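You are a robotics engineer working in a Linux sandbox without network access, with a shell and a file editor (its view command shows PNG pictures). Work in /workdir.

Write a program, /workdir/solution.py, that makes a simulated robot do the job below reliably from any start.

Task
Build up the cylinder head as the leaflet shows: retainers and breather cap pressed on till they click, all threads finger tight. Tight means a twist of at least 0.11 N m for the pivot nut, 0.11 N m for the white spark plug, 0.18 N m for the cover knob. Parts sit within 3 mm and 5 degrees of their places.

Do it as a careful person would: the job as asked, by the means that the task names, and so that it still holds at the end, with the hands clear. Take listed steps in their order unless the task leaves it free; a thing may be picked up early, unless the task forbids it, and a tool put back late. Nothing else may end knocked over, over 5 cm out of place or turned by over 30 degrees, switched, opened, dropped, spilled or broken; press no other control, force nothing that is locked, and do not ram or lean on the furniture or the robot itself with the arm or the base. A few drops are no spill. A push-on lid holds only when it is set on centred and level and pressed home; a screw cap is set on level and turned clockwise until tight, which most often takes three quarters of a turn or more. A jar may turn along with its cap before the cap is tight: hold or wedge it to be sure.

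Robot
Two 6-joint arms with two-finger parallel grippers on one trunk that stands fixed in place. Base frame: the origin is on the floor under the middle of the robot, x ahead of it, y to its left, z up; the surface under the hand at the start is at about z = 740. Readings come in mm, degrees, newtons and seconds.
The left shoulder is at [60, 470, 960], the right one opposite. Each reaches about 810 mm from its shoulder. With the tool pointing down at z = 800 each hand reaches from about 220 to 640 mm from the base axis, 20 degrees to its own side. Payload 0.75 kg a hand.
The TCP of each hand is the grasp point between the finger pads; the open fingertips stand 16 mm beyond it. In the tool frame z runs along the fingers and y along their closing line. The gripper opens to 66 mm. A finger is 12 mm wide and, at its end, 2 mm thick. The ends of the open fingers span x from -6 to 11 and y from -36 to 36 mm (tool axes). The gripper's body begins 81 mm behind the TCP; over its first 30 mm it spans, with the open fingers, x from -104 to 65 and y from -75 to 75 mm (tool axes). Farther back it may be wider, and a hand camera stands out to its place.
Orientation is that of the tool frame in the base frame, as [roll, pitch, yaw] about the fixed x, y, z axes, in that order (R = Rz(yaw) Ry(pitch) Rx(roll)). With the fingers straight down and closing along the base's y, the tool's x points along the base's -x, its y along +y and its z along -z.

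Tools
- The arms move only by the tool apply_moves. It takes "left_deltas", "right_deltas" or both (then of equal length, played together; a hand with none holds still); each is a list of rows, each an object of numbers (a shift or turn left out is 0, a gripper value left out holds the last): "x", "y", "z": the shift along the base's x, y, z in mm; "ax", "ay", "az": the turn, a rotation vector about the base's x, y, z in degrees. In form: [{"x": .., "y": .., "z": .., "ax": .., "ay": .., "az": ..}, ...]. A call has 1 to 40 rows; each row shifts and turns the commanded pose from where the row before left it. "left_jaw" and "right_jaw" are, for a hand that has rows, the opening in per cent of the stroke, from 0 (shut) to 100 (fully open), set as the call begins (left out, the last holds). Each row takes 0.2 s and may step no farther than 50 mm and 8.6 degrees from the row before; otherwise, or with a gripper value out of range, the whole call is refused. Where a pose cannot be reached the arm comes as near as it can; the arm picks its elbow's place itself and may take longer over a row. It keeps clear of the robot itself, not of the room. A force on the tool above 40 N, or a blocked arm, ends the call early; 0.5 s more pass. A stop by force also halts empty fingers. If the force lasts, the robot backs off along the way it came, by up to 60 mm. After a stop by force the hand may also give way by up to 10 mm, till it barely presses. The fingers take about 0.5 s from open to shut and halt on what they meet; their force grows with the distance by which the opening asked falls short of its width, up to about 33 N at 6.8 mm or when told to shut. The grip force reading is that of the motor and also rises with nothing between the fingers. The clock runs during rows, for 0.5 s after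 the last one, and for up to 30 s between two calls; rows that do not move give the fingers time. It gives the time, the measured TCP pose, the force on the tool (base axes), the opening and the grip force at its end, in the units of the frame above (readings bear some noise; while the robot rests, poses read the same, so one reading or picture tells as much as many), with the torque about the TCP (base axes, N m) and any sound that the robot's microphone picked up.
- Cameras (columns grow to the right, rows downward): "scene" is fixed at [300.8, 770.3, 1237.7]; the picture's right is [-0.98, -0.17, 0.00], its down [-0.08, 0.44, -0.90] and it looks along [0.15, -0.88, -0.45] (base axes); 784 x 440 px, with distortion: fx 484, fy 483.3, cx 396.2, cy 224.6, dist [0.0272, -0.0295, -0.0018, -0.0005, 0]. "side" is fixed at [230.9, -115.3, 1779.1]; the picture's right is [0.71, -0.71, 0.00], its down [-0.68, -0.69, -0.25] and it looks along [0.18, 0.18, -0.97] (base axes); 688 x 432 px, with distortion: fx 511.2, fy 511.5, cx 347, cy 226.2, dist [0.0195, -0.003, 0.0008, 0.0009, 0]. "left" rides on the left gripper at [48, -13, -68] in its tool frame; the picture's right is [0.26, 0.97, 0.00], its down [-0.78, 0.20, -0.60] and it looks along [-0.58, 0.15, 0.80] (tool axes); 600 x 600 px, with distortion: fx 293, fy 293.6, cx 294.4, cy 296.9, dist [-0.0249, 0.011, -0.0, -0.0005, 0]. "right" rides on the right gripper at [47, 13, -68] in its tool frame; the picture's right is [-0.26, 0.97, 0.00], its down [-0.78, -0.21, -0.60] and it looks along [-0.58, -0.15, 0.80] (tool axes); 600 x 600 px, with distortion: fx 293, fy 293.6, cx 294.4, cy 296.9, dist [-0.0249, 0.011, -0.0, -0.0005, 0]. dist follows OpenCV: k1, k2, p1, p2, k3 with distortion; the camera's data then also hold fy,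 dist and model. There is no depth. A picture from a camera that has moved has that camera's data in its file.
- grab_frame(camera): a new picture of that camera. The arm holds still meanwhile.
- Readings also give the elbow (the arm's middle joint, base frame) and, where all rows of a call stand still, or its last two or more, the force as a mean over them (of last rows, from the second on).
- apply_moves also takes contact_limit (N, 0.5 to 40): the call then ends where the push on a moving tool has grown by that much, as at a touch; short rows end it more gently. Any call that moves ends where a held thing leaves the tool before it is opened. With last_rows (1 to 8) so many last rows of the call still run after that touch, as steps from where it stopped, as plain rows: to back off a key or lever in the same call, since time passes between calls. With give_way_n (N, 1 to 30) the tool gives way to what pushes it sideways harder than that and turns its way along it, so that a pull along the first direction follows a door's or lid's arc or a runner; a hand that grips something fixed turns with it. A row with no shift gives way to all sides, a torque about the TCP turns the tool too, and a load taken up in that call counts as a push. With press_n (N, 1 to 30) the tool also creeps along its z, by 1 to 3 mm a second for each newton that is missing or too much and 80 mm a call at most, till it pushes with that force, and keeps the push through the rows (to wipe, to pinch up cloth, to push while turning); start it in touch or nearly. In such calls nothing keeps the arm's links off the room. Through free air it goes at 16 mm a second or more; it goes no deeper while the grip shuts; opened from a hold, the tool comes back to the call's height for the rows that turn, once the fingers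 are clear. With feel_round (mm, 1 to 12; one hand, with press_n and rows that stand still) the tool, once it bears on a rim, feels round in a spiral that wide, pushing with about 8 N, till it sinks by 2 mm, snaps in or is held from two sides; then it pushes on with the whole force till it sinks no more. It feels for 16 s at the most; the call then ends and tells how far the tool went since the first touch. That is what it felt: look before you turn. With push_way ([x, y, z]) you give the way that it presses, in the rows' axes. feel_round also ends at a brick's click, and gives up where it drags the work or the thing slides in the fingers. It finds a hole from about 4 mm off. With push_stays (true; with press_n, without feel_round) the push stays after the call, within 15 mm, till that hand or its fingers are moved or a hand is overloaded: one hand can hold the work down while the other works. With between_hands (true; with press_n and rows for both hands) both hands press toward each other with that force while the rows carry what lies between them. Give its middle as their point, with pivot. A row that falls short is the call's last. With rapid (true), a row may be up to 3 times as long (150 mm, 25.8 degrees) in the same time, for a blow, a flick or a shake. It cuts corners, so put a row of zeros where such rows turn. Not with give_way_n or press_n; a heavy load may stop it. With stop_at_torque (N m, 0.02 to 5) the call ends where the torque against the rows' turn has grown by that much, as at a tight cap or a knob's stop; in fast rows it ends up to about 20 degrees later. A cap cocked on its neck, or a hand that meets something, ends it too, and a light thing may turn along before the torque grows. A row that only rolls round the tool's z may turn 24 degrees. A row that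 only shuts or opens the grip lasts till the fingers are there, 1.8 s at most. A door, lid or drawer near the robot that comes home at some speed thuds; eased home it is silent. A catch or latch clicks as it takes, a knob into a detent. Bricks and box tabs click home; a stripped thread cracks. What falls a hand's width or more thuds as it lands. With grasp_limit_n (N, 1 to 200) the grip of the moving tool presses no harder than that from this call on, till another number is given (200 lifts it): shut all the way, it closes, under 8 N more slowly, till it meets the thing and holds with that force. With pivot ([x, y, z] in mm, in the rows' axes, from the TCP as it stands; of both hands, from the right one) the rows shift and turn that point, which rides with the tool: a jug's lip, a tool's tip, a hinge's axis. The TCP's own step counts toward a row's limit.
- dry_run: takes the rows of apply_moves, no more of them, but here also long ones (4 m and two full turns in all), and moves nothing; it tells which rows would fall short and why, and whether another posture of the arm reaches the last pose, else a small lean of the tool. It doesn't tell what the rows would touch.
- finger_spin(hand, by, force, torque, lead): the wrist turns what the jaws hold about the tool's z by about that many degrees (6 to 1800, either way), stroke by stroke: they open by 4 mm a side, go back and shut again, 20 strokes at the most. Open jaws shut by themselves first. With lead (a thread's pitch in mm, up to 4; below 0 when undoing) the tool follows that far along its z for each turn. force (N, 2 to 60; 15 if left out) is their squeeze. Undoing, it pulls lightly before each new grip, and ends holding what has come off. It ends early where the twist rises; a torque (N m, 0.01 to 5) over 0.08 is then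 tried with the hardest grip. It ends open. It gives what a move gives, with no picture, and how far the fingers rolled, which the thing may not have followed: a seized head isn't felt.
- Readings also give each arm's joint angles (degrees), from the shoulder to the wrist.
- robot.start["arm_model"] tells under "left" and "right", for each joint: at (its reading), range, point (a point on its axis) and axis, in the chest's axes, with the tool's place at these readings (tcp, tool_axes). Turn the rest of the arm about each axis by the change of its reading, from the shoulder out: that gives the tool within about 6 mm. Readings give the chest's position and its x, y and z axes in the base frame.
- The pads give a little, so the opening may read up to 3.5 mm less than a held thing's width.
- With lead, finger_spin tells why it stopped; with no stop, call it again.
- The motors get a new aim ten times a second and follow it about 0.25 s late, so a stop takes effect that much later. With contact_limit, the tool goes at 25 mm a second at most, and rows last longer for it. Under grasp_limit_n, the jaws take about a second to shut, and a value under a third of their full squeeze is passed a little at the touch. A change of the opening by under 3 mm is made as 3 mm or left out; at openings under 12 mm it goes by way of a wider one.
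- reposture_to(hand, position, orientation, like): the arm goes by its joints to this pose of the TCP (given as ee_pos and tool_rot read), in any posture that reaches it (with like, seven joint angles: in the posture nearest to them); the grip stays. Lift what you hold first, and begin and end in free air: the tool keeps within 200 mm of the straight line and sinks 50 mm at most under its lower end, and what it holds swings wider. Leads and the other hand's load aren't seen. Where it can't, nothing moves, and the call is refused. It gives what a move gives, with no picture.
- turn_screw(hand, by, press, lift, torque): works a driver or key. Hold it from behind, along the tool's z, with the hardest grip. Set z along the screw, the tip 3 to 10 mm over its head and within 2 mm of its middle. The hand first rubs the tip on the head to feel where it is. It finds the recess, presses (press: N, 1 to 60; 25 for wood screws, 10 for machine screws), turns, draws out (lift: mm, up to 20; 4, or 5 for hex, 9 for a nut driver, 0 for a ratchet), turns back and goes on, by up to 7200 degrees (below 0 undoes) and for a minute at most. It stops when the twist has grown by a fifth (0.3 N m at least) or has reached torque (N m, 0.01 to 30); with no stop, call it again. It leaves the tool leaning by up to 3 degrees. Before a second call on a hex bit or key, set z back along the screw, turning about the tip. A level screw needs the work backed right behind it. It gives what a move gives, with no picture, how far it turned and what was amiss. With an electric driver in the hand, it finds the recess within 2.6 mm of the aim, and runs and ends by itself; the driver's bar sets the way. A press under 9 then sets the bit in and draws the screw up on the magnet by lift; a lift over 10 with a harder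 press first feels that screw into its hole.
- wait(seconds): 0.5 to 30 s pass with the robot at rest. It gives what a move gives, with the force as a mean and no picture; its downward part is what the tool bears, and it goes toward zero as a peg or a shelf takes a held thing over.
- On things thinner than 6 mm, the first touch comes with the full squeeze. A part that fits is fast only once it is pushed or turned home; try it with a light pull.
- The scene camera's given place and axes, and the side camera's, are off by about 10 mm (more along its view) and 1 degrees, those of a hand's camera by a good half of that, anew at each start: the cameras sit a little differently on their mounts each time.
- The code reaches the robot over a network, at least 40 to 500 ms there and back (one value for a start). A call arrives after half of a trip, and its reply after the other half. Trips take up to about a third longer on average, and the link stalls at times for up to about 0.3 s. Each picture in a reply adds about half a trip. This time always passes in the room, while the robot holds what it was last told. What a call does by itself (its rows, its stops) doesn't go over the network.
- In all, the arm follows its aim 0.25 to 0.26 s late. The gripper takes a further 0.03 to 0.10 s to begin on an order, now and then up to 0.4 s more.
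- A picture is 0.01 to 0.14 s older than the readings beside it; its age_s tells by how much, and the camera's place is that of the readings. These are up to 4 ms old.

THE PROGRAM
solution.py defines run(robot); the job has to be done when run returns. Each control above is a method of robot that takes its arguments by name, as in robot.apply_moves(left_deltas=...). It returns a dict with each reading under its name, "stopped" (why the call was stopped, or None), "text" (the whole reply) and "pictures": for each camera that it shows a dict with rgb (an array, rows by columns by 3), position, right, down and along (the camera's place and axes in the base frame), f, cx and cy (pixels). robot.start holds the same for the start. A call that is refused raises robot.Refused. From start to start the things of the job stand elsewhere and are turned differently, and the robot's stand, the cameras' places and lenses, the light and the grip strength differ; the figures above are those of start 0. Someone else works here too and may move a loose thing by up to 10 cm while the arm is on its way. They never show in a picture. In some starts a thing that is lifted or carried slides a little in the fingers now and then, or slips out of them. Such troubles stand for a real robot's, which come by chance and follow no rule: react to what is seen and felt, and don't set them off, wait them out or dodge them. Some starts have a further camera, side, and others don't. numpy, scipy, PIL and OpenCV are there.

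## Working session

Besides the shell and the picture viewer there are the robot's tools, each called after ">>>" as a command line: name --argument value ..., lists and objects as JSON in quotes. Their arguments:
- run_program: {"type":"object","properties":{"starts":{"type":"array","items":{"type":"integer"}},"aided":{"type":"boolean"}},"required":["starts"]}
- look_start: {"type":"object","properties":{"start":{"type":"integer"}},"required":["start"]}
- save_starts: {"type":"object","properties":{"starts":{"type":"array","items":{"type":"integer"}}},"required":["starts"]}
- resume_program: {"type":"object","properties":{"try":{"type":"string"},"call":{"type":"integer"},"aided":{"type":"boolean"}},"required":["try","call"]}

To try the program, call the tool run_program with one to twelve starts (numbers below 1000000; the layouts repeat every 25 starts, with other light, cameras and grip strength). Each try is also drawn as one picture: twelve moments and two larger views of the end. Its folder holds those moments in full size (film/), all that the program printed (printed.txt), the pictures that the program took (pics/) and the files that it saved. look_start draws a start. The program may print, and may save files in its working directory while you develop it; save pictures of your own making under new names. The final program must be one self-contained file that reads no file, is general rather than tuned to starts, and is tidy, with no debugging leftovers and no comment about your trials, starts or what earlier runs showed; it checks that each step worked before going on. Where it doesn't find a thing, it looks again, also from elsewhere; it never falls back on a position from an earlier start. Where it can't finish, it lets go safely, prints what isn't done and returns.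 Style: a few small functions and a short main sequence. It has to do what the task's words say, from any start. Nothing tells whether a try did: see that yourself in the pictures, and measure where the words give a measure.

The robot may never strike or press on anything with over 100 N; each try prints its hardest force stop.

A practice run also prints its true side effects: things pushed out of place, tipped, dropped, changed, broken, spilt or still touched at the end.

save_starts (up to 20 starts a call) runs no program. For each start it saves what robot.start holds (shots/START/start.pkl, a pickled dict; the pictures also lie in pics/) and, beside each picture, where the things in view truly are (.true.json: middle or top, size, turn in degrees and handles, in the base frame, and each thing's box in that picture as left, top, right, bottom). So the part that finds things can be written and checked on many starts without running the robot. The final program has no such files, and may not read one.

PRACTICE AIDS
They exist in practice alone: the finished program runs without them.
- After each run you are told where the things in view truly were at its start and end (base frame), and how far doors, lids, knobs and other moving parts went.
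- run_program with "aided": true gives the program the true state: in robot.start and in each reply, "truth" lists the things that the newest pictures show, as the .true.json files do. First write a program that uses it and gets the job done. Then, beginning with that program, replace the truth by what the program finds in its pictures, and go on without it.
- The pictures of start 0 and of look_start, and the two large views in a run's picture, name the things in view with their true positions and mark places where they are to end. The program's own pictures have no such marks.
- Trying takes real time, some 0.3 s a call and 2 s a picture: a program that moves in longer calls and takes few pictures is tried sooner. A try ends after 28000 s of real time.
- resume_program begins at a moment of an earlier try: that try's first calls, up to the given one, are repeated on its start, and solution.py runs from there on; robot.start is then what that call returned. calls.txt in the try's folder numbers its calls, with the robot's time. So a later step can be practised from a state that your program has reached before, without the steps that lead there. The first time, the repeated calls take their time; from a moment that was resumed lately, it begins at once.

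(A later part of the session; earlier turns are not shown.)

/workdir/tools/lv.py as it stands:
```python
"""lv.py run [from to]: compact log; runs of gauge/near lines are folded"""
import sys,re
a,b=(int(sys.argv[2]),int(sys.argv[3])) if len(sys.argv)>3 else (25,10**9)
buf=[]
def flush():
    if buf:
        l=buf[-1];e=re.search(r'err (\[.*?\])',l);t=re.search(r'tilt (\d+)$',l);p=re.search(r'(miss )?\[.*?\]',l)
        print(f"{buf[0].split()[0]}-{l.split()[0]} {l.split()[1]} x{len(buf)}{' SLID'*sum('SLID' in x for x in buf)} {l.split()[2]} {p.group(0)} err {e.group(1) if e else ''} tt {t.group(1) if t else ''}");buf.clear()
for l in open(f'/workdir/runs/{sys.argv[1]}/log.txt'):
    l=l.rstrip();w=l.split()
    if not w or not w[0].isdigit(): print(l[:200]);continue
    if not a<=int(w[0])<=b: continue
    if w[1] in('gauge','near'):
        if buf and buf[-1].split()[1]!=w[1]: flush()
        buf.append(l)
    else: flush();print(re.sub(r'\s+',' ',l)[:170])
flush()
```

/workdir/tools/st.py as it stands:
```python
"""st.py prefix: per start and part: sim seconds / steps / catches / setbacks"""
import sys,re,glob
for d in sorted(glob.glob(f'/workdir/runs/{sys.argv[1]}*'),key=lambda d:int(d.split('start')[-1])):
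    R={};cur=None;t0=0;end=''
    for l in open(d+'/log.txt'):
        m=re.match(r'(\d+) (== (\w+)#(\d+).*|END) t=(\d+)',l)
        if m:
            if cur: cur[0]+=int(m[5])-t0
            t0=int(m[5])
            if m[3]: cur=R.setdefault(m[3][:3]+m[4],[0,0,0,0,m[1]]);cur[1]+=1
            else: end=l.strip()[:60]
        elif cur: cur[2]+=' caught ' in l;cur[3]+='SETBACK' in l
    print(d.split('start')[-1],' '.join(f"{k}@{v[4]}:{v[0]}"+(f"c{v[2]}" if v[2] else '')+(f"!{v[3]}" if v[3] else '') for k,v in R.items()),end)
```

```bash
cd /workdir && cat src/job.py; cat dev/harness.py
```

```text
from plan import *

# ---------------------------------------------------------------- the job

SURVEY = [(x, side * y, 0) for side in (1, -1) for x, y in ((-100, 90), (-100, 290), (110, 290), (125, 110))] + [(135, 0, 0)]
PECKS = [(0, 0)] * 3 + [(1.4, 0), (-1.4, 0), (0, 1.3), (0, -1.3), (2.7, 0), (-2.7, 0)]   # along and across the line of sight
FINGER_EDGE = np.array([8.4, 0, 15])
GRIP_PLAY = np.array([1, 0.25, 1, 0.8, 2.5, 1.5])     # mm and degrees; y is along the closing line, z is up
GRIP_SLIP = np.array([2, 0.6, 5, 4, 12, 7])
TIGHT = 0.2     # N m
PATIENCE = 10   # setbacks with one part


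class Team:
    """Both arms, of which one works while the other is parked, and what they know of the scene."""

    def __init__(self, robot):
        self.arms = [Arm(robot, side) for side in ("left", "right")]
        self.robot, self.active, self.scene = robot, self.arms[0], None
        self.chance = np.random.default_rng(0)

    def set_out(self):
        pictures = self.robot.start["pictures"]
        for attempt in range(3):
            work = find_board([Picture(data) for data in pictures.values()])
            if work is not None:
                deck = prism(plate((500, 1500), 0, -250, (-110, 0)), -120) + self.active.shoulder * (1, 0, 1)
                self.scene = Scene(apply(inv(work), deck))
                for arm in self.arms:
                    arm.set_out(work, self.scene)
                return
            for arm in self.arms:
                arm.call("apply_moves", **{arm.side + "_deltas": [{"y": 30 * np.sign(arm.shoulder[1]), "z": 20}] * 2})
            pictures = {name: self.robot.grab_frame(camera=name)["pictures"][name] for name in pictures}
        raise Setback("the board is not to be seen")

    def use(self, arm):
        for other in self.arms:
            if other is not arm and not other.parked:
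                other.park()
        if arm.parked:
            arm.cal.loosen(2)
        arm.parked, self.active = False, arm
        return arm

    def vary(self, amount):
        """Give the arms other preferences, so that a new attempt goes another way."""
        for arm in self.arms:
            arm.whim = amount * self.chance.normal(size=6) / 60

    def view(self, points, distance=270):
        stations = [vantage(self.arms, self.scene, np.array(point, float), distance) for point in points]
        pictures = []
        for arm, tool in sorted(stations, key=lambda station: station[0] is not self.active):
            if arm:
                self.use(arm).travel(arm.joints(tool), jaw=STROKE)
                pictures.append(arm.look(fit_fingers=True))
        return [picture for picture in pictures if picture.share is None or picture.share > 0.5]


def survey(team):
    pictures = team.view(SURVEY)
    team.scene.place_leaflet(pictures)
    team.scene.locate([part for part in team.scene.parts if not part.perched], pictures)
    note("survey", team)  # dev


def search(team, part):
    """Look at its seat or holder if it was lost there, round where it was last seen, and then everywhere."""
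    middle = part.last_seen
    for perch in [part.seat(), part.holder] * (middle is not None):
        if perch is not None and norm((middle - perch[:3, 3])[:2]) < 25 and team.view([apply(perch, part.kind.middle)], 160):
            with suppress(Setback):
                inspect(team.active, part, perch)
    if middle is not None and part.pose is None:
        pictures = team.view(middle * (1, 1, 0) + ring(60, 0, sides=3), 220)
        team.scene.locate([other for other in team.scene.parts if other.pose is None], pictures, middle[:2], (150, 150), least=0.1)
        note("search", team, part)  # dev
    if part.pose is None:
        part.last_seen = None
        survey(team)
    if part.pose is None:
        raise Setback("the " + part.kind.name + " is not to be seen")


def close_in(team, part):
    """Bring a hand over the part, see it from close by, and settle how to take it."""
    scene = team.scene
    for _ in range(4):
        plan = choose(team.arms, scene, part)
        note("plan", part, plan)  # dev
        arm, tool = plan.arm, plan.start @ plan.grasp.tool
        hover = lifted(tool, HOVER, away(tool))
        wide = cramp(scene.relief(), hover[None], STROKE)[0] < 2.5
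        team.use(arm).travel(arm.joints(hover), jaw=STROKE if wide else plan.grasp.gap)
        if not scene.confirm(part, arm.look(part)):
            raise Setback("the " + part.kind.name + " is not where it was")
        note("confirm", part)  # dev
        start = part.kind.nearest(part.pose, plan.start)
        now = start @ plan.grasp.tool
        way = inv(tool) @ now
        if norm(way[:3, 3]) < 12 and norm(turn_vector(way)) < 15 and cheapest(arm, scene.relief(), now[None], plan.grasp.gap)[0] < plan.cost + 8:
            return plan._replace(start=start)
    raise Setback("it is unclear how the " + part.kind.name + " lies")


def gauge(arm, afresh=False):
    """Look at how the held part sits in the fingers; gives the share of its edges that were found."""
    picture, up, across = arm.look(arm.held), away(arm.tool), arm.tool[:3, 1]
    axes, spread = pose(apply(arm.tool, PAD), np.c_[np.cross(across, up), across, up]), GRIP_PLAY * (1 if afresh else 0.4)
    frame, share, slid = track(arm.held.kind, arm.tool @ arm.grasp, picture, spread, GRIP_SLIP, arm.share, axes)
    arm.hold = inv(arm.tool) @ frame
    if afresh or slid:
        arm.grasp, arm.share = arm.hold, share
    note("gauge", arm, share, slid)  # dev
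    return share


def take(part, plan):
    arm, grasp, part.pose = plan.arm, plan.grasp, plan.start
    tool, height = part.pose @ grasp.tool, 18
    arm.move(arm.line(lifted(tool, height, away(tool))), jaw=grasp.gap)
    for _ in range(5):
        part.pose, share = refit(part.kind, part.pose, [arm.look(part)], (1.5, 1.5, 0.1, 1, 1, 3))
        tool = part.pose @ grasp.tool
        miss = apply(lifted(tool, height, away(tool)) - arm.tool, PAD)
        note("near", part, share, miss)  # dev
        if share < 0.3:
            raise Setback("the " + part.kind.name + " is not under the hand")
        if not height and norm(miss[:2]) < 1.6 and abs(miss[2]) < 1.3:
            break
        height *= norm(miss[:2]) > (grasp.gap - grasp.width) / 4
        arm.move([arm.steer(lifted(tool, height, away(tool)))])
    arm.grip(0)
    if abs(arm.gap + 1 - grasp.width) > 3.5:
        raise Setback("the fingers did not close on the " + part.kind.name)
    arm.grasp = arm.hold = pose((inv(arm.tool) @ tool)[:3, 3] * (1, 0, 1)) @ inv(grasp.hold)
    arm.held, arm.share, clearance = part, 0.75, max(40, part.kind.clear) if part.perched else 40
    part.perched = False
    arm.rise(clearance)
    if gauge(arm, afresh=True) < 0.35:
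        raise Setback("the " + part.kind.name + " does not show in the fingers")


def best_end(arm, ends):
    """Where to let the part go, as it now sits in the fingers."""
    _, k = giving(arm, arm.scene.relief(arm.held), ends, inv(arm.hold), arm.gap)
    if k is None:
        raise Setback("the " + arm.held.kind.name + " can't be put there as it is held")
    return ends.poses[k]


def align(arm, target, within):
    """Steer the held part to a pose under the camera's eye, but not down against what stops it."""
    for n, patience in enumerate(np.linspace(1, 1.5, 6)):
        shift, spin = (target - arm.load)[:3, 3], turn_vector(target @ inv(arm.load))
        if max(norm(shift[:2]) / within, abs(shift[2]) / 2.2, norm(spin / (1.6, 1.6, 2.2))) < patience:
            return
        if n > 1 and shift[2] < -2.5:
            target = lifted(target, 2 - shift[2])
        arm.reach(target @ inv(arm.hold), arm.hold[:3, 3], 2)
        gauge(arm)


def lower(arm, target, force=0):
    """Go down with the held part, and push if asked to; gives how far it stays short."""
    tool, tip = pose((target - arm.load)[:3, 3]) @ arm.tool, arm.hold[:3, 3]
    arm.reach(tool, tip, 2, pace=0.3, push=arm.lean_on(-force * Z, tip), learn=0)
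    gauge(arm)
    return (arm.load - target)[2, 3]


def let_go(arm, opening):
    arm.relax()
    arm.held.pose = arm.load
    arm.grip(max(arm.gap + opening, 13))
    arm.held = None
    arm.rise(45)


def set_aside(arm, ends):
    part, end = arm.held, best_end(arm, ends)
    arm.travel(arm.joints(lifted(end, 45) @ inv(arm.hold)))
    gauge(arm)
    align(arm, lifted(end, 8), 4)
    lower(arm, lifted(end, -1))
    let_go(arm, 14)
    note("aside", part)  # dev


def bites(arm):
    """Give the held nut a short turn under a light push; tells whether it then stands a pull."""
    arm.relax()
    push, path = arm.lean_on(-4 * Z, PAD), arm.through([about(arm.load[:3, 3], -degrees * Z) @ arm.tool for degrees in (15, 30, 45)])
    arm.move(path + push, learn=0)
    arm.relax()
    before = arm.tool
    arm.move([arm.q], pace=0.5, push=arm.lean_on(7 * Z, PAD), learn=0)
    note("bites", arm, apply(arm.tool - before, PAD))  # dev
    return apply(arm.tool - before, PAD)[2] < 2.5


def enters(arm, seat):
    """Lower the held part on to its seat; gives the pose in which it was caught, or None if it went in."""
    kind, clicks = arm.held.kind, arm.clicks
    depth, rest = kind.ledge - kind.loose, lifted(seat, kind.loose)
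    lower(arm, lifted(rest, max(depth - 8, -1.5)))
    if depth > 5 and (arm.load - seat)[2, 3] > kind.ledge - 4:
        return arm.load
    if kind is NUT:
        caught = arm.load
        return None if norm((caught - seat)[:2, 3]) < 2 and bites(arm) else caught
    short = lower(arm, rest, 3)
    seated = short < 4 if depth > 5 else short < 1.6 and norm((arm.load - arm.held.goal)[:2, 3]) < 2.2
    return None if seated or arm.clicks > clicks else arm.load


def insert(arm, ends):
    """Bring the held part into its place; where it catches, lift it and try a little to one side."""
    kind = arm.held.kind
    if kind is NUT:
        ends = ends._replace(fees=np.roll(strain(arm, ends.poses @ inv(arm.hold)), -3).clip(0, 60))    # room for its first turn
    end = best_end(arm, ends)
    seat = pose(arm.held.goal[:3, 3], end[:3, :3])
    arm.travel(arm.joints(lifted(seat, kind.clear + 15) @ inv(arm.hold)))
    gauge(arm)
    if kind.clear > kind.ledge + 5:
        align(arm, lifted(seat, kind.clear), 1.8)
    entry = max(kind.ledge, (end - seat)[2, 3]) + 3.5
    for along, across in PECKS:
        sight = unit((arm.load - arm.tool @ arm.cal.seat())[:3, 3])
        shift = pose(along * unit(sight * (1, 1, 0)) + across * unit(np.cross(Z, sight)))
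        align(arm, shift @ lifted(seat, entry), 0.7)
        caught = enters(arm, shift @ seat) if kind is not GASKET else None if lower(arm, end) < 4 else arm.load
        if caught is None:
            return lifted(seat, kind.loose)
        note("caught", arm, caught[:3, 3])  # dev
        error = (caught - seat)[2, 3] - kind.ledge      # the camera judges distance poorly; the ledge's height tells it
        if abs(error) < 4 and kind.size < 100:
            arm.grasp = inv(arm.tool) @ pose(-sight * error * sight[2] / (sight[2] ** 2 + 0.06)) @ arm.tool @ arm.grasp
        arm.rise(max(entry + 3 - (arm.load - seat)[2, 3], 1))
        gauge(arm, afresh=True)
    raise Setback("the " + kind.name + " does not go in")


def inspect(arm, part, expected):
    """Check from above that a part that was let go sits where it should."""
    kind, picture = part.kind, arm.look(part)
    frame, share, _ = track(kind, expected, picture, (0.4, 0.4, 2, 1, 1, 2), (4, 4, 6, 8, 8, 10), 0.7)
    shift, spin = (frame - part.seat())[:3, 3], turn_vector(frame @ inv(expected))[:2 + (kind.turns < 3)]
    part.pose, part.perched, seen = frame, True, arm.scene.shows(part, picture, frame, share)
    part.placed = seen and norm(shift[:2]) < 2.6 and abs(shift[2]) < 3.5 and norm(spin) < 4.5
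    note("inspect", part, share)  # dev
    if not seen:
        part.lose()
    if not part.placed:
        raise Setback("the " + kind.name + " does not sit right")
    if kind.turns > 2:
        part.pose = expected
    part.done = not kind.thread and not kind.click
    if kind is COVER:
        arm.scene.take_in(part)


def carry(team, part):
    plan = close_in(team, part)
    arm = plan.arm
    take(part, plan)
    if not plan.ends.final:
        return set_aside(arm, plan.ends)
    clicks = arm.clicks
    seat = insert(arm, plan.ends)
    let_go(arm, 6)
    inspect(arm, part, seat)
    part.done |= bool(part.kind.click) and arm.clicks > clicks


def guide(arm, tool, point, within):
    """Steer a point of the empty hand to its place under the camera's eye."""
    for patience in np.linspace(1, 1.5, 5):
        arm.look()
        miss = apply(tool - arm.tool, point)
        if max(norm(miss[:2]) / within, abs(miss[2]) / 2) < patience:
            return
        arm.move([arm.steer(tool, point, 1.5)])


def press(team, part):
    """Push on the middle of the part with the fingers' edge, harder and harder till it clicks."""
    height, gap = part.kind.click
    tools = np.vstack([leaning(spun(lifted(part.pose, height)), lean, FINGER_EDGE) for lean in range(9, 50, 8)])
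    arm, tool = approach(team.arms, team.scene.relief(part), tools, gap)
    if arm is None:
        raise Setback("no hand can press the " + part.kind.name)
    team.use(arm).travel(arm.joints(lifted(tool, 40)), jaw=gap)
    guide(arm, lifted(tool, 4), FINGER_EDGE, 0.8)
    arm.move([arm.steer(tool, FINGER_EDGE)], push=arm.lean_on(-2 * Z, FINGER_EDGE), learn=0)
    touch, clicks = arm.q, arm.clicks
    for force in (12, 17, 22, 27, 33):
        arm.move([touch], pace=0.3, push=arm.lean_on(-force * Z, FINGER_EDGE), learn=0)
        note("press", arm, force)  # dev
        part.done = arm.clicks > clicks
        if part.done:
            part.pose = pose(part.goal[:3, 3], part.pose[:3, :3])
            break
    arm.relax()
    arm.rise(40)
    if not part.done:
        raise Setback("the " + part.kind.name + " does not click")


def twist(arm, tools, gap, pace):
    """One stroke with the fingers shut and back with them open; tells in which of its steps the torque stopped it."""
    path, stop = arm.through(tools), None
    try:
        arm.move(path[1:], pace, pause=3, rest=0, jaw=0, learn=0, stop_at_torque=TIGHT)
    except Setback as setback:
        if "torque" not in str(setback):
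            raise
        stop = np.abs(path - arm.q).sum(1).argmin()
    note("twist", arm, stop)  # dev
    arm.move(path[stop::-1], 2.5, pause=3, jaw=gap, learn=0.2)
    return stop


def tighten(team, part):
    """Turn the part down its thread, stroke by stroke, till the torque stops two strokes running."""
    (pitch, _, width), kind = part.kind.thread, part.kind
    arm, tools = stroke(team.arms, team.scene, part)
    gap, step, stop = 1.16 * width + 7, pitch * (len(tools) - 1) / 24, None
    note("stroke", arm, part, tools)  # dev
    team.use(arm).travel(arm.joints(lifted(part.pose @ tools[0], 40)), jaw=gap)
    guide(arm, lifted(part.pose @ tools[0], 16), PAD, 2)
    guide(arm, part.pose @ tools[0], PAD, 1.6)
    for _ in range(int((kind.loose + 3) / step) + 2):
        snug = stop is not None
        part.pose = lifted(part.pose, -min(step, (part.pose - part.goal)[2, 3]))
        stop = twist(arm, part.pose @ tools, gap, 1 if snug else 2.5)
        if snug and stop is not None and stop < 6:
            break
        arm.cal.loosen(0.3)
        arm.look()
    arm.move(arm.through(part.pose @ tools[1:4]), pause=3, jaw=0, learn=0)    # a stop springs back a little
    note("snug", arm, part)  # dev
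    arm.grip(gap)
    arm.rise(40)
    frame, share = refit(kind, part.pose, [arm.look(part)], (0.3, 0.3, 2.5, 0.5, 0.5, 20))
    part.done = abs((frame - part.goal)[2, 3]) < 2.5
    note("tight", arm, part, frame, share)  # dev
    if not part.done:
        part.pose, part.placed = frame, stop is not None or (frame - part.goal)[2, 3] < 0.7 * kind.loose
        raise Setback("the " + kind.name + " does not run down its thread")


def draw_board(team, arm, shift):
    """Take hold of the head and slide the board over the table."""
    _, tool, width, tight = handle(arm, team.scene, shift)
    team.use(arm).travel(arm.joints(lifted(tool, 40)), jaw=width + 14)
    guide(arm, lifted(tool, 16), PAD, 2)
    guide(arm, tool, PAD, 1.6)
    arm.grip(0)
    start, base, push = arm.tool, arm.cal.base(), np.zeros(6)
    count = int(norm(shift) / 25) + 1
    with suppress(Setback):
        for q in arm.through([pose(shift * min(k / count, 1)) @ start for k in range(1, count + 5)]):
            arm.move([q], pace=0.25, push=push, learn=0)
            push = (push + 0.6 * (q - arm.q)).clip(-2.5, 2.5)
            note("draw", arm, apply(arm.tool - start, PAD))  # dev
            if arm.gap < 3 or (apply(arm.tool - start, PAD) - shift) @ unit(shift) > -4:
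                break
    arm.relax()
    arm.cal.follow(pose(apply(arm.tool - start, PAD) * (1, 1, 0) * (arm.gap > 3)))
    arm.cal.loosen(6)
    arm.grip(width + 14)
    arm.rise(45)
    arm.look()
    motion = base @ inv(arm.cal.base())
    note("drawn", motion[:3, 3], bearing(motion[:, 0]))  # dev
    team.scene.follow(motion)
    for other in team.arms:
        if other is not arm:
            other.cal.follow(motion)
    if tight:
        tight.done = False
    if motion[:3, 3] @ unit(shift) < 5:
        raise Setback("the board does not come along")
    survey(team)


def make_room(team, parts):
    """Move the board where one of these parts is out of easy reach, or back where it has strayed; tells whether it did."""
    scene = team.scene
    costs = {part: hardship(team.arms, scene, part) for part in parts if part.pose is not None and not part.perched}
    if max(costs.values(), default=0) < AWKWARD and norm(scene.home[:2, 3]) < ASTRAY:
        return False
    for part, cost in costs.items():
        part.awkward |= cost > AWKWARD / 2
    arm, shift = best_draw(team.arms, scene, [part for part in scene.parts if part.awkward and part.pose is not None and not part.perched])
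    note("room", [round(cost) for cost in costs.values()], arm and arm.side, shift)  # dev
    if arm:
        draw_board(team, arm, shift)
    return arm is not None


def put_down(team, neatly):
    """Get rid of what the hand still holds after a setback, without letting it fall."""
    arm, part = team.active, team.active.held
    arm.grip(0)
    part.pose, seat = arm.load, part.kind.nearest(part.seat(), arm.load)
    if arm.gap < 2.5:
        arm.held = None
        return part.lose()
    if norm((part.pose - seat)[:3, 3]) < 3:
        let_go(arm, 6)
        return inspect(arm, part, seat)
    if norm((part.pose - seat)[:2, 3]) < 15:
        arm.rise(max(part.kind.clear + 5 - (part.pose - part.goal)[2, 3], 1))
    set_aside(arm, aside_ends([arm], team.scene, part) if neatly else plain_ends(arm, team.scene))


def recover(arm):
    """Stop pressing, and let go of anything that the hand isn't carrying."""
    with suppress(Setback):
        arm.relax()
        if not arm.held and arm.reply[arm.side + "_gripper_force"] > 5:
            arm.grip(arm.gap + 8)
        arm.anchor()
    arm.cal.loosen(3)


def advance(team, part, neatly):
    """Take the next step with a part, from whatever state it is in."""
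    if team.active.held:
        put_down(team, neatly)
    elif part.pose is None:
        search(team, part)
    elif make_room(team, [part]):
        return
    elif not part.placed:
        carry(team, part)
    elif part.kind.click:
        press(team, part)
    else:
        tighten(team, part)


def build(team):
    """Work through the parts in their order. One that is in its place but won't go home is left so; one that isn't ends the work."""
    steps, setbacks, failed = Counter(), Counter(), False
    while True:
        part = next((part for part in team.scene.parts if not part.done and not (part.placed and setbacks[part] > PATIENCE)), None)
        spent = setbacks[part] - PATIENCE - 3 * bool(team.active.held)
        if part is None or spent > 0 or steps[part] > 4 * PATIENCE:
            return
        note("step", team, part)  # dev
        steps[part] += 1
        carrying = team.active.held
        try:
            advance(team, part, not failed)
            failed = False
        except Setback as setback:
            print(f"{part.kind.name}: {setback}")
            note("setback", team, part, setback)  # dev
            setbacks[part], failed = setbacks[part] + 1, bool(carrying)
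            recover(team.active)
        team.vary(setbacks[part] > 1 and not part.done)


def run(robot):
    team = Team(robot)
    try:
        team.set_out()
        survey(team)
        with suppress(Setback):
            make_room(team, team.scene.parts)
        build(team)
        team.active.park()
    except Setback as setback:
        print(setback)
    left = [part.kind.name for part in (team.scene.parts if team.scene else parts_list()) if not part.done]
    print("Not done: " + ", ".join(left) if left else "The head is built up.")
"""Dev wrapper: runs job.py with logging, state saving and resuming. Config in dev/config.py."""
import sys,pickle,time,os,traceback,io; sys.path[:0]=['/workdir/src','/workdir/dev']
import job
from job import *
from rec import Rec
np.set_printoptions(suppress=True,linewidth=250,precision=1)
NAMES={'valve spring':SPRING,'spring retainer':RETAINER,'push rod':ROD,'rocker arm':ROCKER,'pivot nut':NUT,'white spark plug':PLUG,'cork gasket':GASKET,'rocker cover':COVER,'cover knob':KNOB,'breather cap':CAP}
KINDS={k.name:k for k in NAMES.values()}
class W: first=0;log=None;robot=None;H=None;team=None;t0=time.time();pics={}
def ncalls(): return W.first+sum(e['name']!='note' for e in W.robot.log)
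def simtime():
    for e in W.robot.log[::-1]:
        if e['name']!='note' and 'time_s' in e['reply']: return e['reply']['time_s']
    return 0
def say(*a):
    if W.log is None: W.log=open('log.txt','w')
    print(ncalls(),*a,file=W.log,flush=True)
def things(t): return t['things'] if isinstance(t,dict) else (t or [])
def truth():
    for e in W.robot.log[::-1]:
        if e['name']=='grab_frame': return things(e['reply'].get('truth'))
    return things(W.robot.start.get('truth'))
def head():
    for t in truth():
        if 'head' in t['name'] and 'cyl' in t['name']: W.H=np.r_[t['centre'][:2],750];W.yaw=t['yaw']+90
def work(c): return turn(-getattr(W,'yaw',0)*Z)@(np.array(c)-W.H)
def told(kind,frame):
    if W.H is None or frame is None: return ''
    at=apply(frame,kind.middle);c=[t for t in truth() if NAMES.get(t['name']) is kind]
    if not c: return '|unseen'
    t=min(c,key=lambda t:norm(work(t['centre'])-at));return f"|true {work(t['centre'])} err {at-work(t['centre'])} yaw {(t['yaw']+270)%360-180:.0f} tilt {t['tilt']}"
def show(p): return 'None' if p is None else f"{p[:3,3]} tilt {angle(p[:3,2],Z):.1f} yaw {bearing(p[:,0]):.0f}"
def state(arm):
    r,s=arm.reply,arm.side
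    return f"F {r[s+'_force']} T {r[s+'_wrist_torque']} gap {arm.gap} {(r['stopped'] or '')[:90]} {(r.get('heard') or '')[:40]}"
def lean_of(g): return round(np.degrees(np.arctan2(-g.tool[2,0],-g.tool[2,2])))
def short(part): return part.kind.name.split()[-1]
class P(pickle.Pickler):
    def persistent_id(s,o):
        if isinstance(o,Kind): return ('kind',o.name)
        if o is W.robot: return ('robot',)
        if isinstance(o,Shape): return ('fix',)
        if isinstance(o,np.ndarray) and o.size>100000: return ('none',)
class U(pickle.Unpickler):
    def persistent_load(s,p): return KINDS[p[1]] if p[0]=='kind' else W.robot if p[0]=='robot' else fixtures() if p[0]=='fix' else None
def save(team):
    with open(f'state_{ncalls()}.pkl','wb') as f: P(f).dump((ncalls(),W.H,team))
class Late(BaseException): pass
def hook(tag,*a):
    if tag=='step' and time.time()-W.t0>W.limit: save(a[0]);raise Late
    try: head();hook_(tag,*a)
    except Exception: say('hook error',tag,traceback.format_exc())
def hook_(tag,*a):
    if tag=='look':
        arm,p,part=a
        W.robot.note(pose=p.pose,seat=arm.cal.seat(),tool=arm.tool,gap=arm.gap,share=p.share,hold=arm.hold if arm.held else None,held=arm.held and arm.held.kind.name,side=arm.side,
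                     parts=[(q.kind.name,q.pose) for q in arm.scene.parts if q.pose is not None and q is not arm.held],call=ncalls(),q=arm.q)
        if p.share is None or p.share<.66: say('  weak look',arm.side,p.share)
    elif tag=='step':
        team,part=a;save(team);W.robot.save();say(f'== {short(part)}#{team.scene.parts.index(part)} placed={part.placed} t={simtime():.0f} real={time.time()-W.t0:.0f} cpu={time.process_time():.0f}')
    elif tag in('survey','search'):
        say(tag)
        for q in a[0].scene.parts if tag=='survey' else a[1:]:
            if not q.perched: say('   ',short(q),show(q.pose),f"{getattr(q,'score',0):.2f}")
    elif tag=='plan':
        part,plan=a;say(' plan',short(part),plan.arm.side,f'cost {plan.cost:.0f} lean {lean_of(plan.grasp)} w {plan.grasp.width} gap {plan.grasp.gap} final {plan.ends.final} tilt {angle((plan.start@plan.grasp.tool)[:3,2],-Z):.0f}')
    elif tag in('confirm','aside'): part=a[0];say(' '+tag,show(part.pose),f"{getattr(part,'score',0):.2f}",told(part.kind,part.pose))
    elif tag=='near': part,share,miss=a;say('  near',f'{share:.2f} miss {miss}',told(part.kind,part.pose))
    elif tag=='gauge':
        arm,share,slid=a;d=inv(arm.grasp)@arm.hold
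        W.robot.note(hold=arm.hold,call=ncalls())
        say('  gauge',f'{share:.2f}','SLID' if slid else '',show(arm.load),f'dhold {d[:3,3]} {turn_vector(d)} gap {arm.gap}',told(arm.held.kind,arm.load))
    elif tag=='inspect': part,share=a;say(' inspect',f'{share:.2f}',part.placed,show(part.pose),told(part.kind,part.pose))
    elif tag=='setback': say('!! SETBACK',short(a[1]),str(a[2])[:110],state(a[0].active))
    elif tag=='stroke': arm,part,tools=a;say(' stroke',arm.side,15*(len(tools)-1),f'lean {angle(tools[0][:3,2],-Z):.0f}',arm.joints(part.pose@tools[0]),arm.joints(part.pose@tools[-1]))
    elif tag=='tight': say(' tight',show(a[2]),f'{a[3]:.2f}',a[1].done,told(a[1].kind,a[2]))
    else: say('  '+tag,*[f'{apply(x.tool,PAD)} roll {x.q[5]:.1f} '+state(x) if isinstance(x,Arm) else told(x.kind,x.pose) if isinstance(x,Part) else round(x,2) if isinstance(x,float) else x for x in a])
HOOK[0]=hook
def run(robot):
    C=dict(globals());exec(open('/workdir/dev/config.py').read(),C)
    W.robot=robot=Rec(robot);W.limit=60*C.get('LIMIT',70)
    try:
        if C.get('RESUME'):
            W.first,W.H,team=U(open('/workdir/runs/%s/state_%d.pkl'%C['RESUME'],'rb')).load();robot.note(first=W.first)
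            r=robot.wait(seconds=.5)
            for a in team.arms: a.read(r)
        else:
            head();team=Team(robot);team.set_out();survey(team)
        W.team=team
        if 'script' in C: return C['script'](team)
        parts=team.scene.parts
        for n,p in enumerate(parts):
            if C.get('ONLY') and n not in C['ONLY']: p.done=True
        if not C.get('RESUME'):
            with suppress(Setback): make_room(team,[p for p in parts if not p.done])
        build(team)
        save(team);team.active.park()
        left=[short(p) for p in parts if not p.done];say(f'END t={simtime():.0f} real={time.time()-W.t0:.0f} not done:',left);print('not done',left)
    except Late: say('LATE');print('late')
    except Exception: say(traceback.format_exc());print(traceback.format_exc()[-600:])
    finally: robot.save()
```

```bash
cd /workdir && python3 tools/st.py 026 2>&1 | cut -c1-200 | head -120; cat tools/stub.py; cat tools/ed.py tools/ld.py tools/prof.py
```

```text
75 spr0@60:58 spr1@92:83c1!1 ret2@157:52c2 ret3@203:134!11 229 END t=465 real=901 not done: ['retainer', 'rod', 'rod', 
76 spr0@57:46 spr1@79:30 ret2@108:248!4 ret3@199:254!11 247 END t=694 real=1130 not done: ['retainer', 'rod', 'rod',
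77 spr0@24:48 spr1@47:25 ret2@70:40c1 ret3@108:35 rod4@144:27 rod5@169:39 arm6@199:31 arm7@220:44c2 nut8@265:225!2 nut9@385:241c2!2 plu10@517:211c9!1 gas11@664:132!4 cov12@768:76c6 kno13@863:232!2 cap
80 spr0@24:1083c80!11 1173 END t=1122 real=2846 not done: ['spring', 'spring', 're
84 spr0@24:55 spr1@53:44 ret2@83:41 ret3@119:51c1 rod4@164:204c10!2 rod5@364:495c9!11 650 END t=935 real=1824 not done: ['rod', 'arm', 'arm', 'nut
86 spr0@24:60 spr1@49:43 ret2@76:53 ret3@111:45 rod4@141:59c1 rod5@181:43 arm6@209:44 arm7@232:53 nut8@261:196 nut9@336:182 plu10@407:199!3 gas11@494:73!1 cov12@541:51 kno13@572:206 cap14@652:60 682 E
88 spr0@24:57 spr1@50:34 ret2@81:156c14!1 ret3@266:66c4 rod4@340:47c2 rod5@395:30 arm6@416:48c2 arm7@465:37c2 nut8@502:166 nut9@585:293!11 747 END t=979 real=1955 not done: ['nut', 'plug', 'gasket', 
98 spr0@24:54 spr1@46:62!1 ret2@93:65c4 ret3@156:90c8 rod4@251:59c3 rod5@312:128c1!4 arm6@397:40c1 arm7@430:536c18!6 nut8@879:146 nut9@943:202 plu10@1046:229c7 gas11@1203:201!11 1360 END t=1860 real=4
"""stub.py S [fail rate]: run the dev harness on a kinematic stand-in with faked sight, to catch slips in the code"""
import sys,os; sys.path[:0]=['/workdir/tools','/workdir/dev']
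import p1,harness,job,find,arm as armmod,kin,plan
from harness import *
S=int(sys.argv[1]);RATE=float(sys.argv[2]) if len(sys.argv)>2 else 0;L=S%25;rng=np.random.default_rng(S)
os.makedirs(f'/tmp/stub/x_start{S}',exist_ok=True);os.chdir(f'/tmp/stub/x_start{S}')
ARMS,SCENE,H=p1.team_for(L);START=pickle.load(open(f'/workdir/shots/{L}/start.pkl','rb'))
bad=lambda k=1: rng.random()<RATE*k
class Fake:
    class Refused(Exception): pass
    def __init__(s):
        s.start=START;s.t=0;s.sh={a.side:a.shoulder for a in ARMS};s.gap={a.side:66. for a in ARMS};s.cmd={};s.q={};s.width=0
        for h in s.sh:
            r,p,y=START[h+'_tool_rot'];s.cmd[h]=pose(START[h+'_ee_pos']-s.sh[h],turn(y*Z)@turn(p*Y)@turn(r*X));s.q[h]=inverse(s.cmd[h])
    def reply(s,stop=None,heard=None):
        r=dict(stopped=stop,heard=heard,time_s=s.t,text='')
        for h,q in s.q.items():
            T=forward(q);r[h+'_ee_pos']=T[:3,3]+s.sh[h];r[h+'_tool_rot']=Rotation.from_matrix(T[:3,:3]).as_euler('xyz',degrees=True)
            r[h+'_joint angles']=list(np.insert(q*((-1,1,1,-1,1,-1) if h=='left' else 1),2,0));r[h+'_finger_gap']=s.gap[h];r[h+'_gripper_force']=0;r[h+'_force']=r[h+'_wrist_torque']=[0,0,0]
        return r
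    def settle(s,h):
        q=inverse(s.cmd[h]);q=q-sag(q);d=q-s.q[h];s.q[h]=np.clip(s.q[h]+np.sign(d)*np.maximum(np.abs(d)-SLACK,0),*LIMITS.T)
    def reposture_to(s,hand,position,orientation,like):
        s.cmd[hand]=pose(position-s.sh[hand],Rotation.from_euler('xyz',orientation,degrees=True).as_matrix());s.settle(hand);s.t+=1.5;return s.reply()
    def wait(s,seconds): return s.reply()
    def apply_moves(s,**k):
        h='left' if 'left_deltas' in k else 'right';rows=k[h+'_deltas'];assert 1<=len(rows)<=40;m=3 if k.get('rapid') else 1;stop=heard=None
        for r in rows:
            v=np.array([r.get(c,0) for c in('x','y','z','ax','ay','az')])
            if norm(v[:3])>50*m or norm(v[3:])>8.6*m: print('REFUSED',v);raise s.Refused('row too long')
        fr=sys._getframe();names=[]
        while fr: names.append(fr.f_code.co_name);loc=fr;s.__dict__.setdefault('F',{})[fr.f_code.co_name]=fr.f_locals;fr=fr.f_back
        if h+'_jaw' in k:
            g=k[h+'_jaw']*.66;a=next(a for a in W.team.arms if a.side==h) if W.team else None
            s.gap[h]=g if g>0 else (0 if bad() else s.F['take']['grasp'].width-1) if 'take' in names else s.gap[h] if a and a.held else 8 if 'draw_board' in names else 0
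        if 'stop_at_torque' in k and 'tighten' in names and (s.F['tighten']['part'].pose-s.F['tighten']['part'].goal)[2,3]<.1: rows=rows[:5];stop='the torque grew by the amount asked'
        if 'press' in names and s.F['press'].get('force',0)>=17 and 'rise' not in names and 'relax' not in names and not bad(3): heard='snap'
        if 'bites' in names and 'before' in s.F['bites'] and not bad(4): rows=[]
        if bad(.1): rows=rows[:len(rows)//2];stop='the force on the tool passed its limit'
        for r in rows:
            v=np.array([r.get(c,0) for c in('x','y','z','ax','ay','az')]);s.cmd[h]=pose(s.cmd[h][:3,3]+v[:3],turn(v[3:])@s.cmd[h][:3,:3]);s.settle(h)
        s.t+=.2*len(rows)+.7;return s.reply(stop,heard)
    def grab_frame(s,camera):
        d=dict(START['pictures'][camera])
        if camera in s.q:
            T=pose(s.sh[camera])@forward(s.q[camera])@next(a.mount for a in ARMS if a.side==camera);d.update(position=T[:3,3],right=T[:3,0],down=T[:3,1],along=T[:3,2])
        s.t+=.5;return dict(pictures={camera:d},stopped=None)
def patch(name,f):
    for m in(job,find,armmod,plan,harness):
        if hasattr(m,name): setattr(m,name,f)
patch('find_board',lambda p:pose(H))
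patch('refit',lambda kind,frame,*a,**k:(frame,.2 if bad(.3) else .85))
patch('track',lambda kind,frame,*a,**k:(lifted(frame,6),.6,True) if bad(.4) else (frame,.85,False))
Calibration.learn=lambda *a,**k:.9
def place_leaflet(s,p):
    if not s.leaflet_found: s.stand,s.leaflet_found=SCENE.stand,True
def locate(s,parts,*a,**k):
    for p in parts:
        n=s.parts.index(p);f=SCENE.parts[n].pose if p.pose is None else p.pose
        if p.pose is None and p.last_seen is not None and p.kind is ROD: f=resting(ROD,np.array([[-130.,100]]),LYING[None])[0][0]
        p.lose()
        if not bad() and f is not None: p.pose=settled(p.kind,f) if f is not SCENE.parts[n].pose else f
Scene.place_leaflet,Scene.locate,Scene.shows=place_leaflet,locate,lambda *a:not bad()
W.H=H;harness.run(Fake());print(open('log.txt').read().splitlines()[-1])
def sub(f,a,b,n=1):
    f=f if '/' in f else f'/workdir/src/{f}.py'
    s=open(f).read();assert s.count(a)>=1,(f,a);open(f,'w').write(s.replace(a,b) if n==0 else s.replace(a,b,n))
def redef(f,name,text):
    """replace a top-level def or a method by name"""
    import re
    f=f if '/' in f else f'/workdir/src/{f}.py'
    L=open(f).read().split('\n');i=next(k for k,l in enumerate(L) if re.match(rf'\s*(def|class) {name}\b',l));ind=len(L[i])-len(L[i].lstrip())
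    j=next((k for k in range(i+1,len(L)) if L[k].strip() and len(L[k])-len(L[k].lstrip())<=ind),len(L))
    while not L[j-1].strip(): j-=1
    if not text:
        while j<len(L) and not L[j].strip(): j+=1
    open(f,'w').write('\n'.join(L[:i]+(text.strip('\n').split('\n') if text else [])+L[j:]))
"""load(run,call) -> team, offline"""
import sys; sys.path[:0]=['/workdir/tools','/workdir/dev']
from over import *
def state_at(run,call):
    first,H,team=U(open(f'/workdir/runs/{run}/state_{call}.pkl','rb')).load();W.H=H
    if team.scene.parts[12].fixture: team.scene.take_in(team.scene.parts[12])
    return team
"""prof.py kind scale run:call...: resample pictures on the plane through a part's axis that faces the camera, with a mm scale"""
import sys; sys.path[:0]=['/workdir/tools']
from ld import *
k=globals()[sys.argv[1]];sc=float(sys.argv[2]);ims=[];EE={}
for a in sys.argv[3:]:
    if ':' in a: run,a=a.split(':')
    E=EE[run]=EE.get(run) or entries(run);e=E[int(a)];p=picture(e)
    F=e['tool']@e['hold'] if e['held']==k.name else min((f for n,f in e['parts'] if n==k.name),key=lambda f:norm(f[:3,3]-p.pose[:3,3]))
    mid=apply(F,k.middle);d=unit(mid-p.pose[:3,3]);u=F[:3,2];r=unit(np.cross(d,u));H=k.middle[2]+5;Wd=k.breadth/2+6 if k.size<60 else 16
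    g=np.mgrid[H:-H:-1/sc,-Wd:Wd:1/sc];P=mid+g[0][...,None]*u+g[1][...,None]*r
    im=cv2.remap((255*(p.rgb[:,:,::-1]/255.)**.7).astype(np.uint8),np.float32(p.pixels(apply(inv(p.pose),P))),None,cv2.INTER_CUBIC)
    pts=apply(F,k.shape.edges(apply(inv(F),p.pose[:3,3]))[0]);ray=pts-p.pose[:3,3];n=np.cross(u,r);q=p.pose[:3,3]+ray*((mid-p.pose[:3,3])@n/(ray@n))[:,None]-mid
    for a_,b_ in zip(q@r,q@u): cv2.circle(im,(int((a_+Wd)*sc),int((H-b_)*sc)),0,(0,0,255),-1)
    for z in range(0,int(2*H),5): y=int((H+k.middle[2]-z)*sc);cv2.line(im,(0,y),(8,y),(0,255,255));cv2.putText(im,str(z),(9,y+4),0,.35,(0,255,255))
    cv2.putText(im,f'{a} a{angle(d,u):.0f} d{norm(mid-p.pose[:3,3]):.0f}',(34,14),0,.5,(0,255,255));ims.append(im)
cv2.imwrite('/workdir/v/a.png',np.hstack(ims))
```

```bash
cd /workdir && python3 tools/lv.py 026_start86 405 500 | cut -c1-190 | head -70; python3 tools/prof.py PLUG 9 026_start86:411 424 442 454
```

```text
407 tight [ 18.3 -20.1 136.8] tilt 0.5 yaw 73 0.83 True |true [ 18. -20. 145.] err [ 0.3 -0.1 -1.9] yaw 143 tilt 0
407 == plug#10 placed=False t=828 real=1573 cpu=102
407 plan plug right cost 25 lean -63 w 11.5 gap 23.72343348101939 final True tilt 43
409 confirm [129.9 24.5 5.6] tilt 95.9 yaw 21 0.27 |true [145. -8. 0.] err [ 0.6 -2.9 1.6] yaw 128 tilt 98
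409 plan plug right cost 23 lean -72 w 11.5 gap 23.5862410911547 final True tilt 28
411 confirm [129.7 25.9 5.7] tilt 96.0 yaw 21 0.30 |true [145. -8. 0.] err [ 0.6 -1.5 1.6] yaw 128 tilt 98
413-417 near x3 0.78 miss [-0.7 -0.7 -0.1] err [-0.1 -3.9  1.5] tt 98
418 !! SETBACK plug the fingers did not close on the spark plug F [0.1, 0.3, 1.2] T [0.05, 0.1, -0.08] gap 0.0
421 == plug#10 placed=False t=855 real=1607 cpu=107
421 plan plug right cost 23 lean -72 w 11.5 gap 23.5862410911547 final True tilt 29
424 confirm [130.2 27.2 4.5] tilt 94.0 yaw 23 0.30 |true [147. -6. 0.] err [-0.2 -1.9 1.7] yaw 126 tilt 96
426-430 near x3 0.77 miss [-0.6  0.4  0.9] err [-0.5 -2.8  1.7] tt 96
431 !! SETBACK plug the fingers did not close on the spark plug F [-4.4, -1.7, 3.8] T [0.06, 0.03, -0.12] gap 0.0
433 == plug#10 placed=False t=873 real=1630 cpu=110
433 plan plug right cost 29 lean -54 w 11.5 gap 23.723433481019384 final True tilt 49
436 confirm [131.9 34.1 3. ] tilt 92.2 yaw 27 0.28 |true [151. -1. 0.] err [-1.8 0.2 1.5] yaw 136 tilt 98
436 plan plug right cost 27 lean -54 w 11.5 gap 23.60439754405393 final True tilt 49
438 confirm [131.4 29.1 6.2] tilt 96.9 yaw 26 0.24 |true [151. -1. 0.] err [-0.2 -3.3 1.5] yaw 136 tilt 98
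438 plan plug right cost 29 lean -63 w 11.5 gap 23.72343348101939 final True tilt 45
440 confirm [168.8 -73. 1.2] tilt 91.1 yaw 178 0.24 |true [151. -1. 0.] err [ 19.3 -33. 0.4] yaw 136 tilt 98
440 plan plug right cost 70 lean 117 w 13.2 gap 20.29251778941319 final False tilt 38
442 confirm [131.2 29.2 6.2] tilt 96.9 yaw 26 0.30 |true [151. -1. 0.] err [-0.3 -3.2 1.5] yaw 136 tilt 98
442 !! SETBACK plug it is unclear how the spark plug lies F [9.4, 1.4, -4.3] T [0.07, 0.08, 0.09] gap 66.1
443 == plug#10 placed=False t=900 real=1670 cpu=122
443 plan plug right cost 28 lean -81 w 11.5 gap 28.869112958230595 final True tilt 22
445 confirm [131.8 31.3 5.8] tilt 96.2 yaw 27 0.24 |true [151. -1. 0.] err [ 0.7 -0.9 1.6] yaw 136 tilt 98
447-449 near x2 0.76 miss [ 0.9 -0.8  0.3] err [-0.1 -2.   1.5] tt 98
452-460 gauge x5 0.67 [-55.9   2.6  86.6] err [-1.7  2.5  1.6] tt 0
464 inspect 0.72 True [-54.1 0.2 85. ] tilt 0.3 yaw 105 |true [-54. 0. 124.] err [ 0.1 0.3 -0. ] yaw 45 tilt 0
464 == plug#10 placed=True t=938 real=1742 cpu=129
464 stroke right 240 lean 0 [ 43.3 16.3 104.9 0.4 58.8 -76.2] [ 42.7 15.6 106. 0.4 58.4 163.2]
472 twist [-55.1 -1.5 113.5] roll 162.3 F [6.8, 4.9, -3.3] T [-0.02, 0.25, 0.11] gap 19.8 None
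475 twist [-54.8 -0.5 114.5] roll 162.1 F [7.2, 5.1, 0.0] T [-0.18, 0.14, 0.1] gap 19.8 None
478 twist [-54.5 0.1 114.4] roll 161.8 F [6.6, 5.7, -0.2] T [-0.16, 0.18, 0.14] gap 19.8 None
481 twist [-54.5 -0. 113.7] roll 161.8 F [7.5, 6.7, 0.3] T [-0.18, 0.13, 0.11] gap 19.8 None
485 twist [-54.2 -0.4 112.7] roll 29.6 F [1.8, 2.2, 0.8] T [0.01, 0.17, 0.08] gap 19.8 7
489 twist [-55.2 0.3 113.5] roll -75.2 F [1.0, 0.9, 0.0] T [0.03, 0.17, 0.05] gap 22.0 0
491 snug [-54.9 -0. 112.9] roll -32.6 F [-6.5, -6.5, 0.9] T [0.07, -0.09, 0.24] gap 19.8 |true [-54. 0. 120.] err [-0.2 -0. 0.4] yaw 45 tilt 0
494 tight [-54. -0.2 80.9] tilt 0.1 yaw 106 0.78 True |true [-54. 0. 120.] err [-0. -0.3 -0.1] yaw 45 tilt 0
494 == gasket#11 placed=False t=1027 real=1912 cpu=131
494 plan gasket right cost 12 lean -9 w 9 gap 23.86309994544018 final True tilt 9
496 confirm [ -74.9 -165.7 8. ] tilt 0.0 yaw -0 0.46 |true [ -75. -166. 10.] err [0.1 0.3 0. ] yaw 0 tilt 0
498-500 near x2 0.68 miss [-0.7  1.  -0.9] err [0.3 1.6 0. ] tt 0
```

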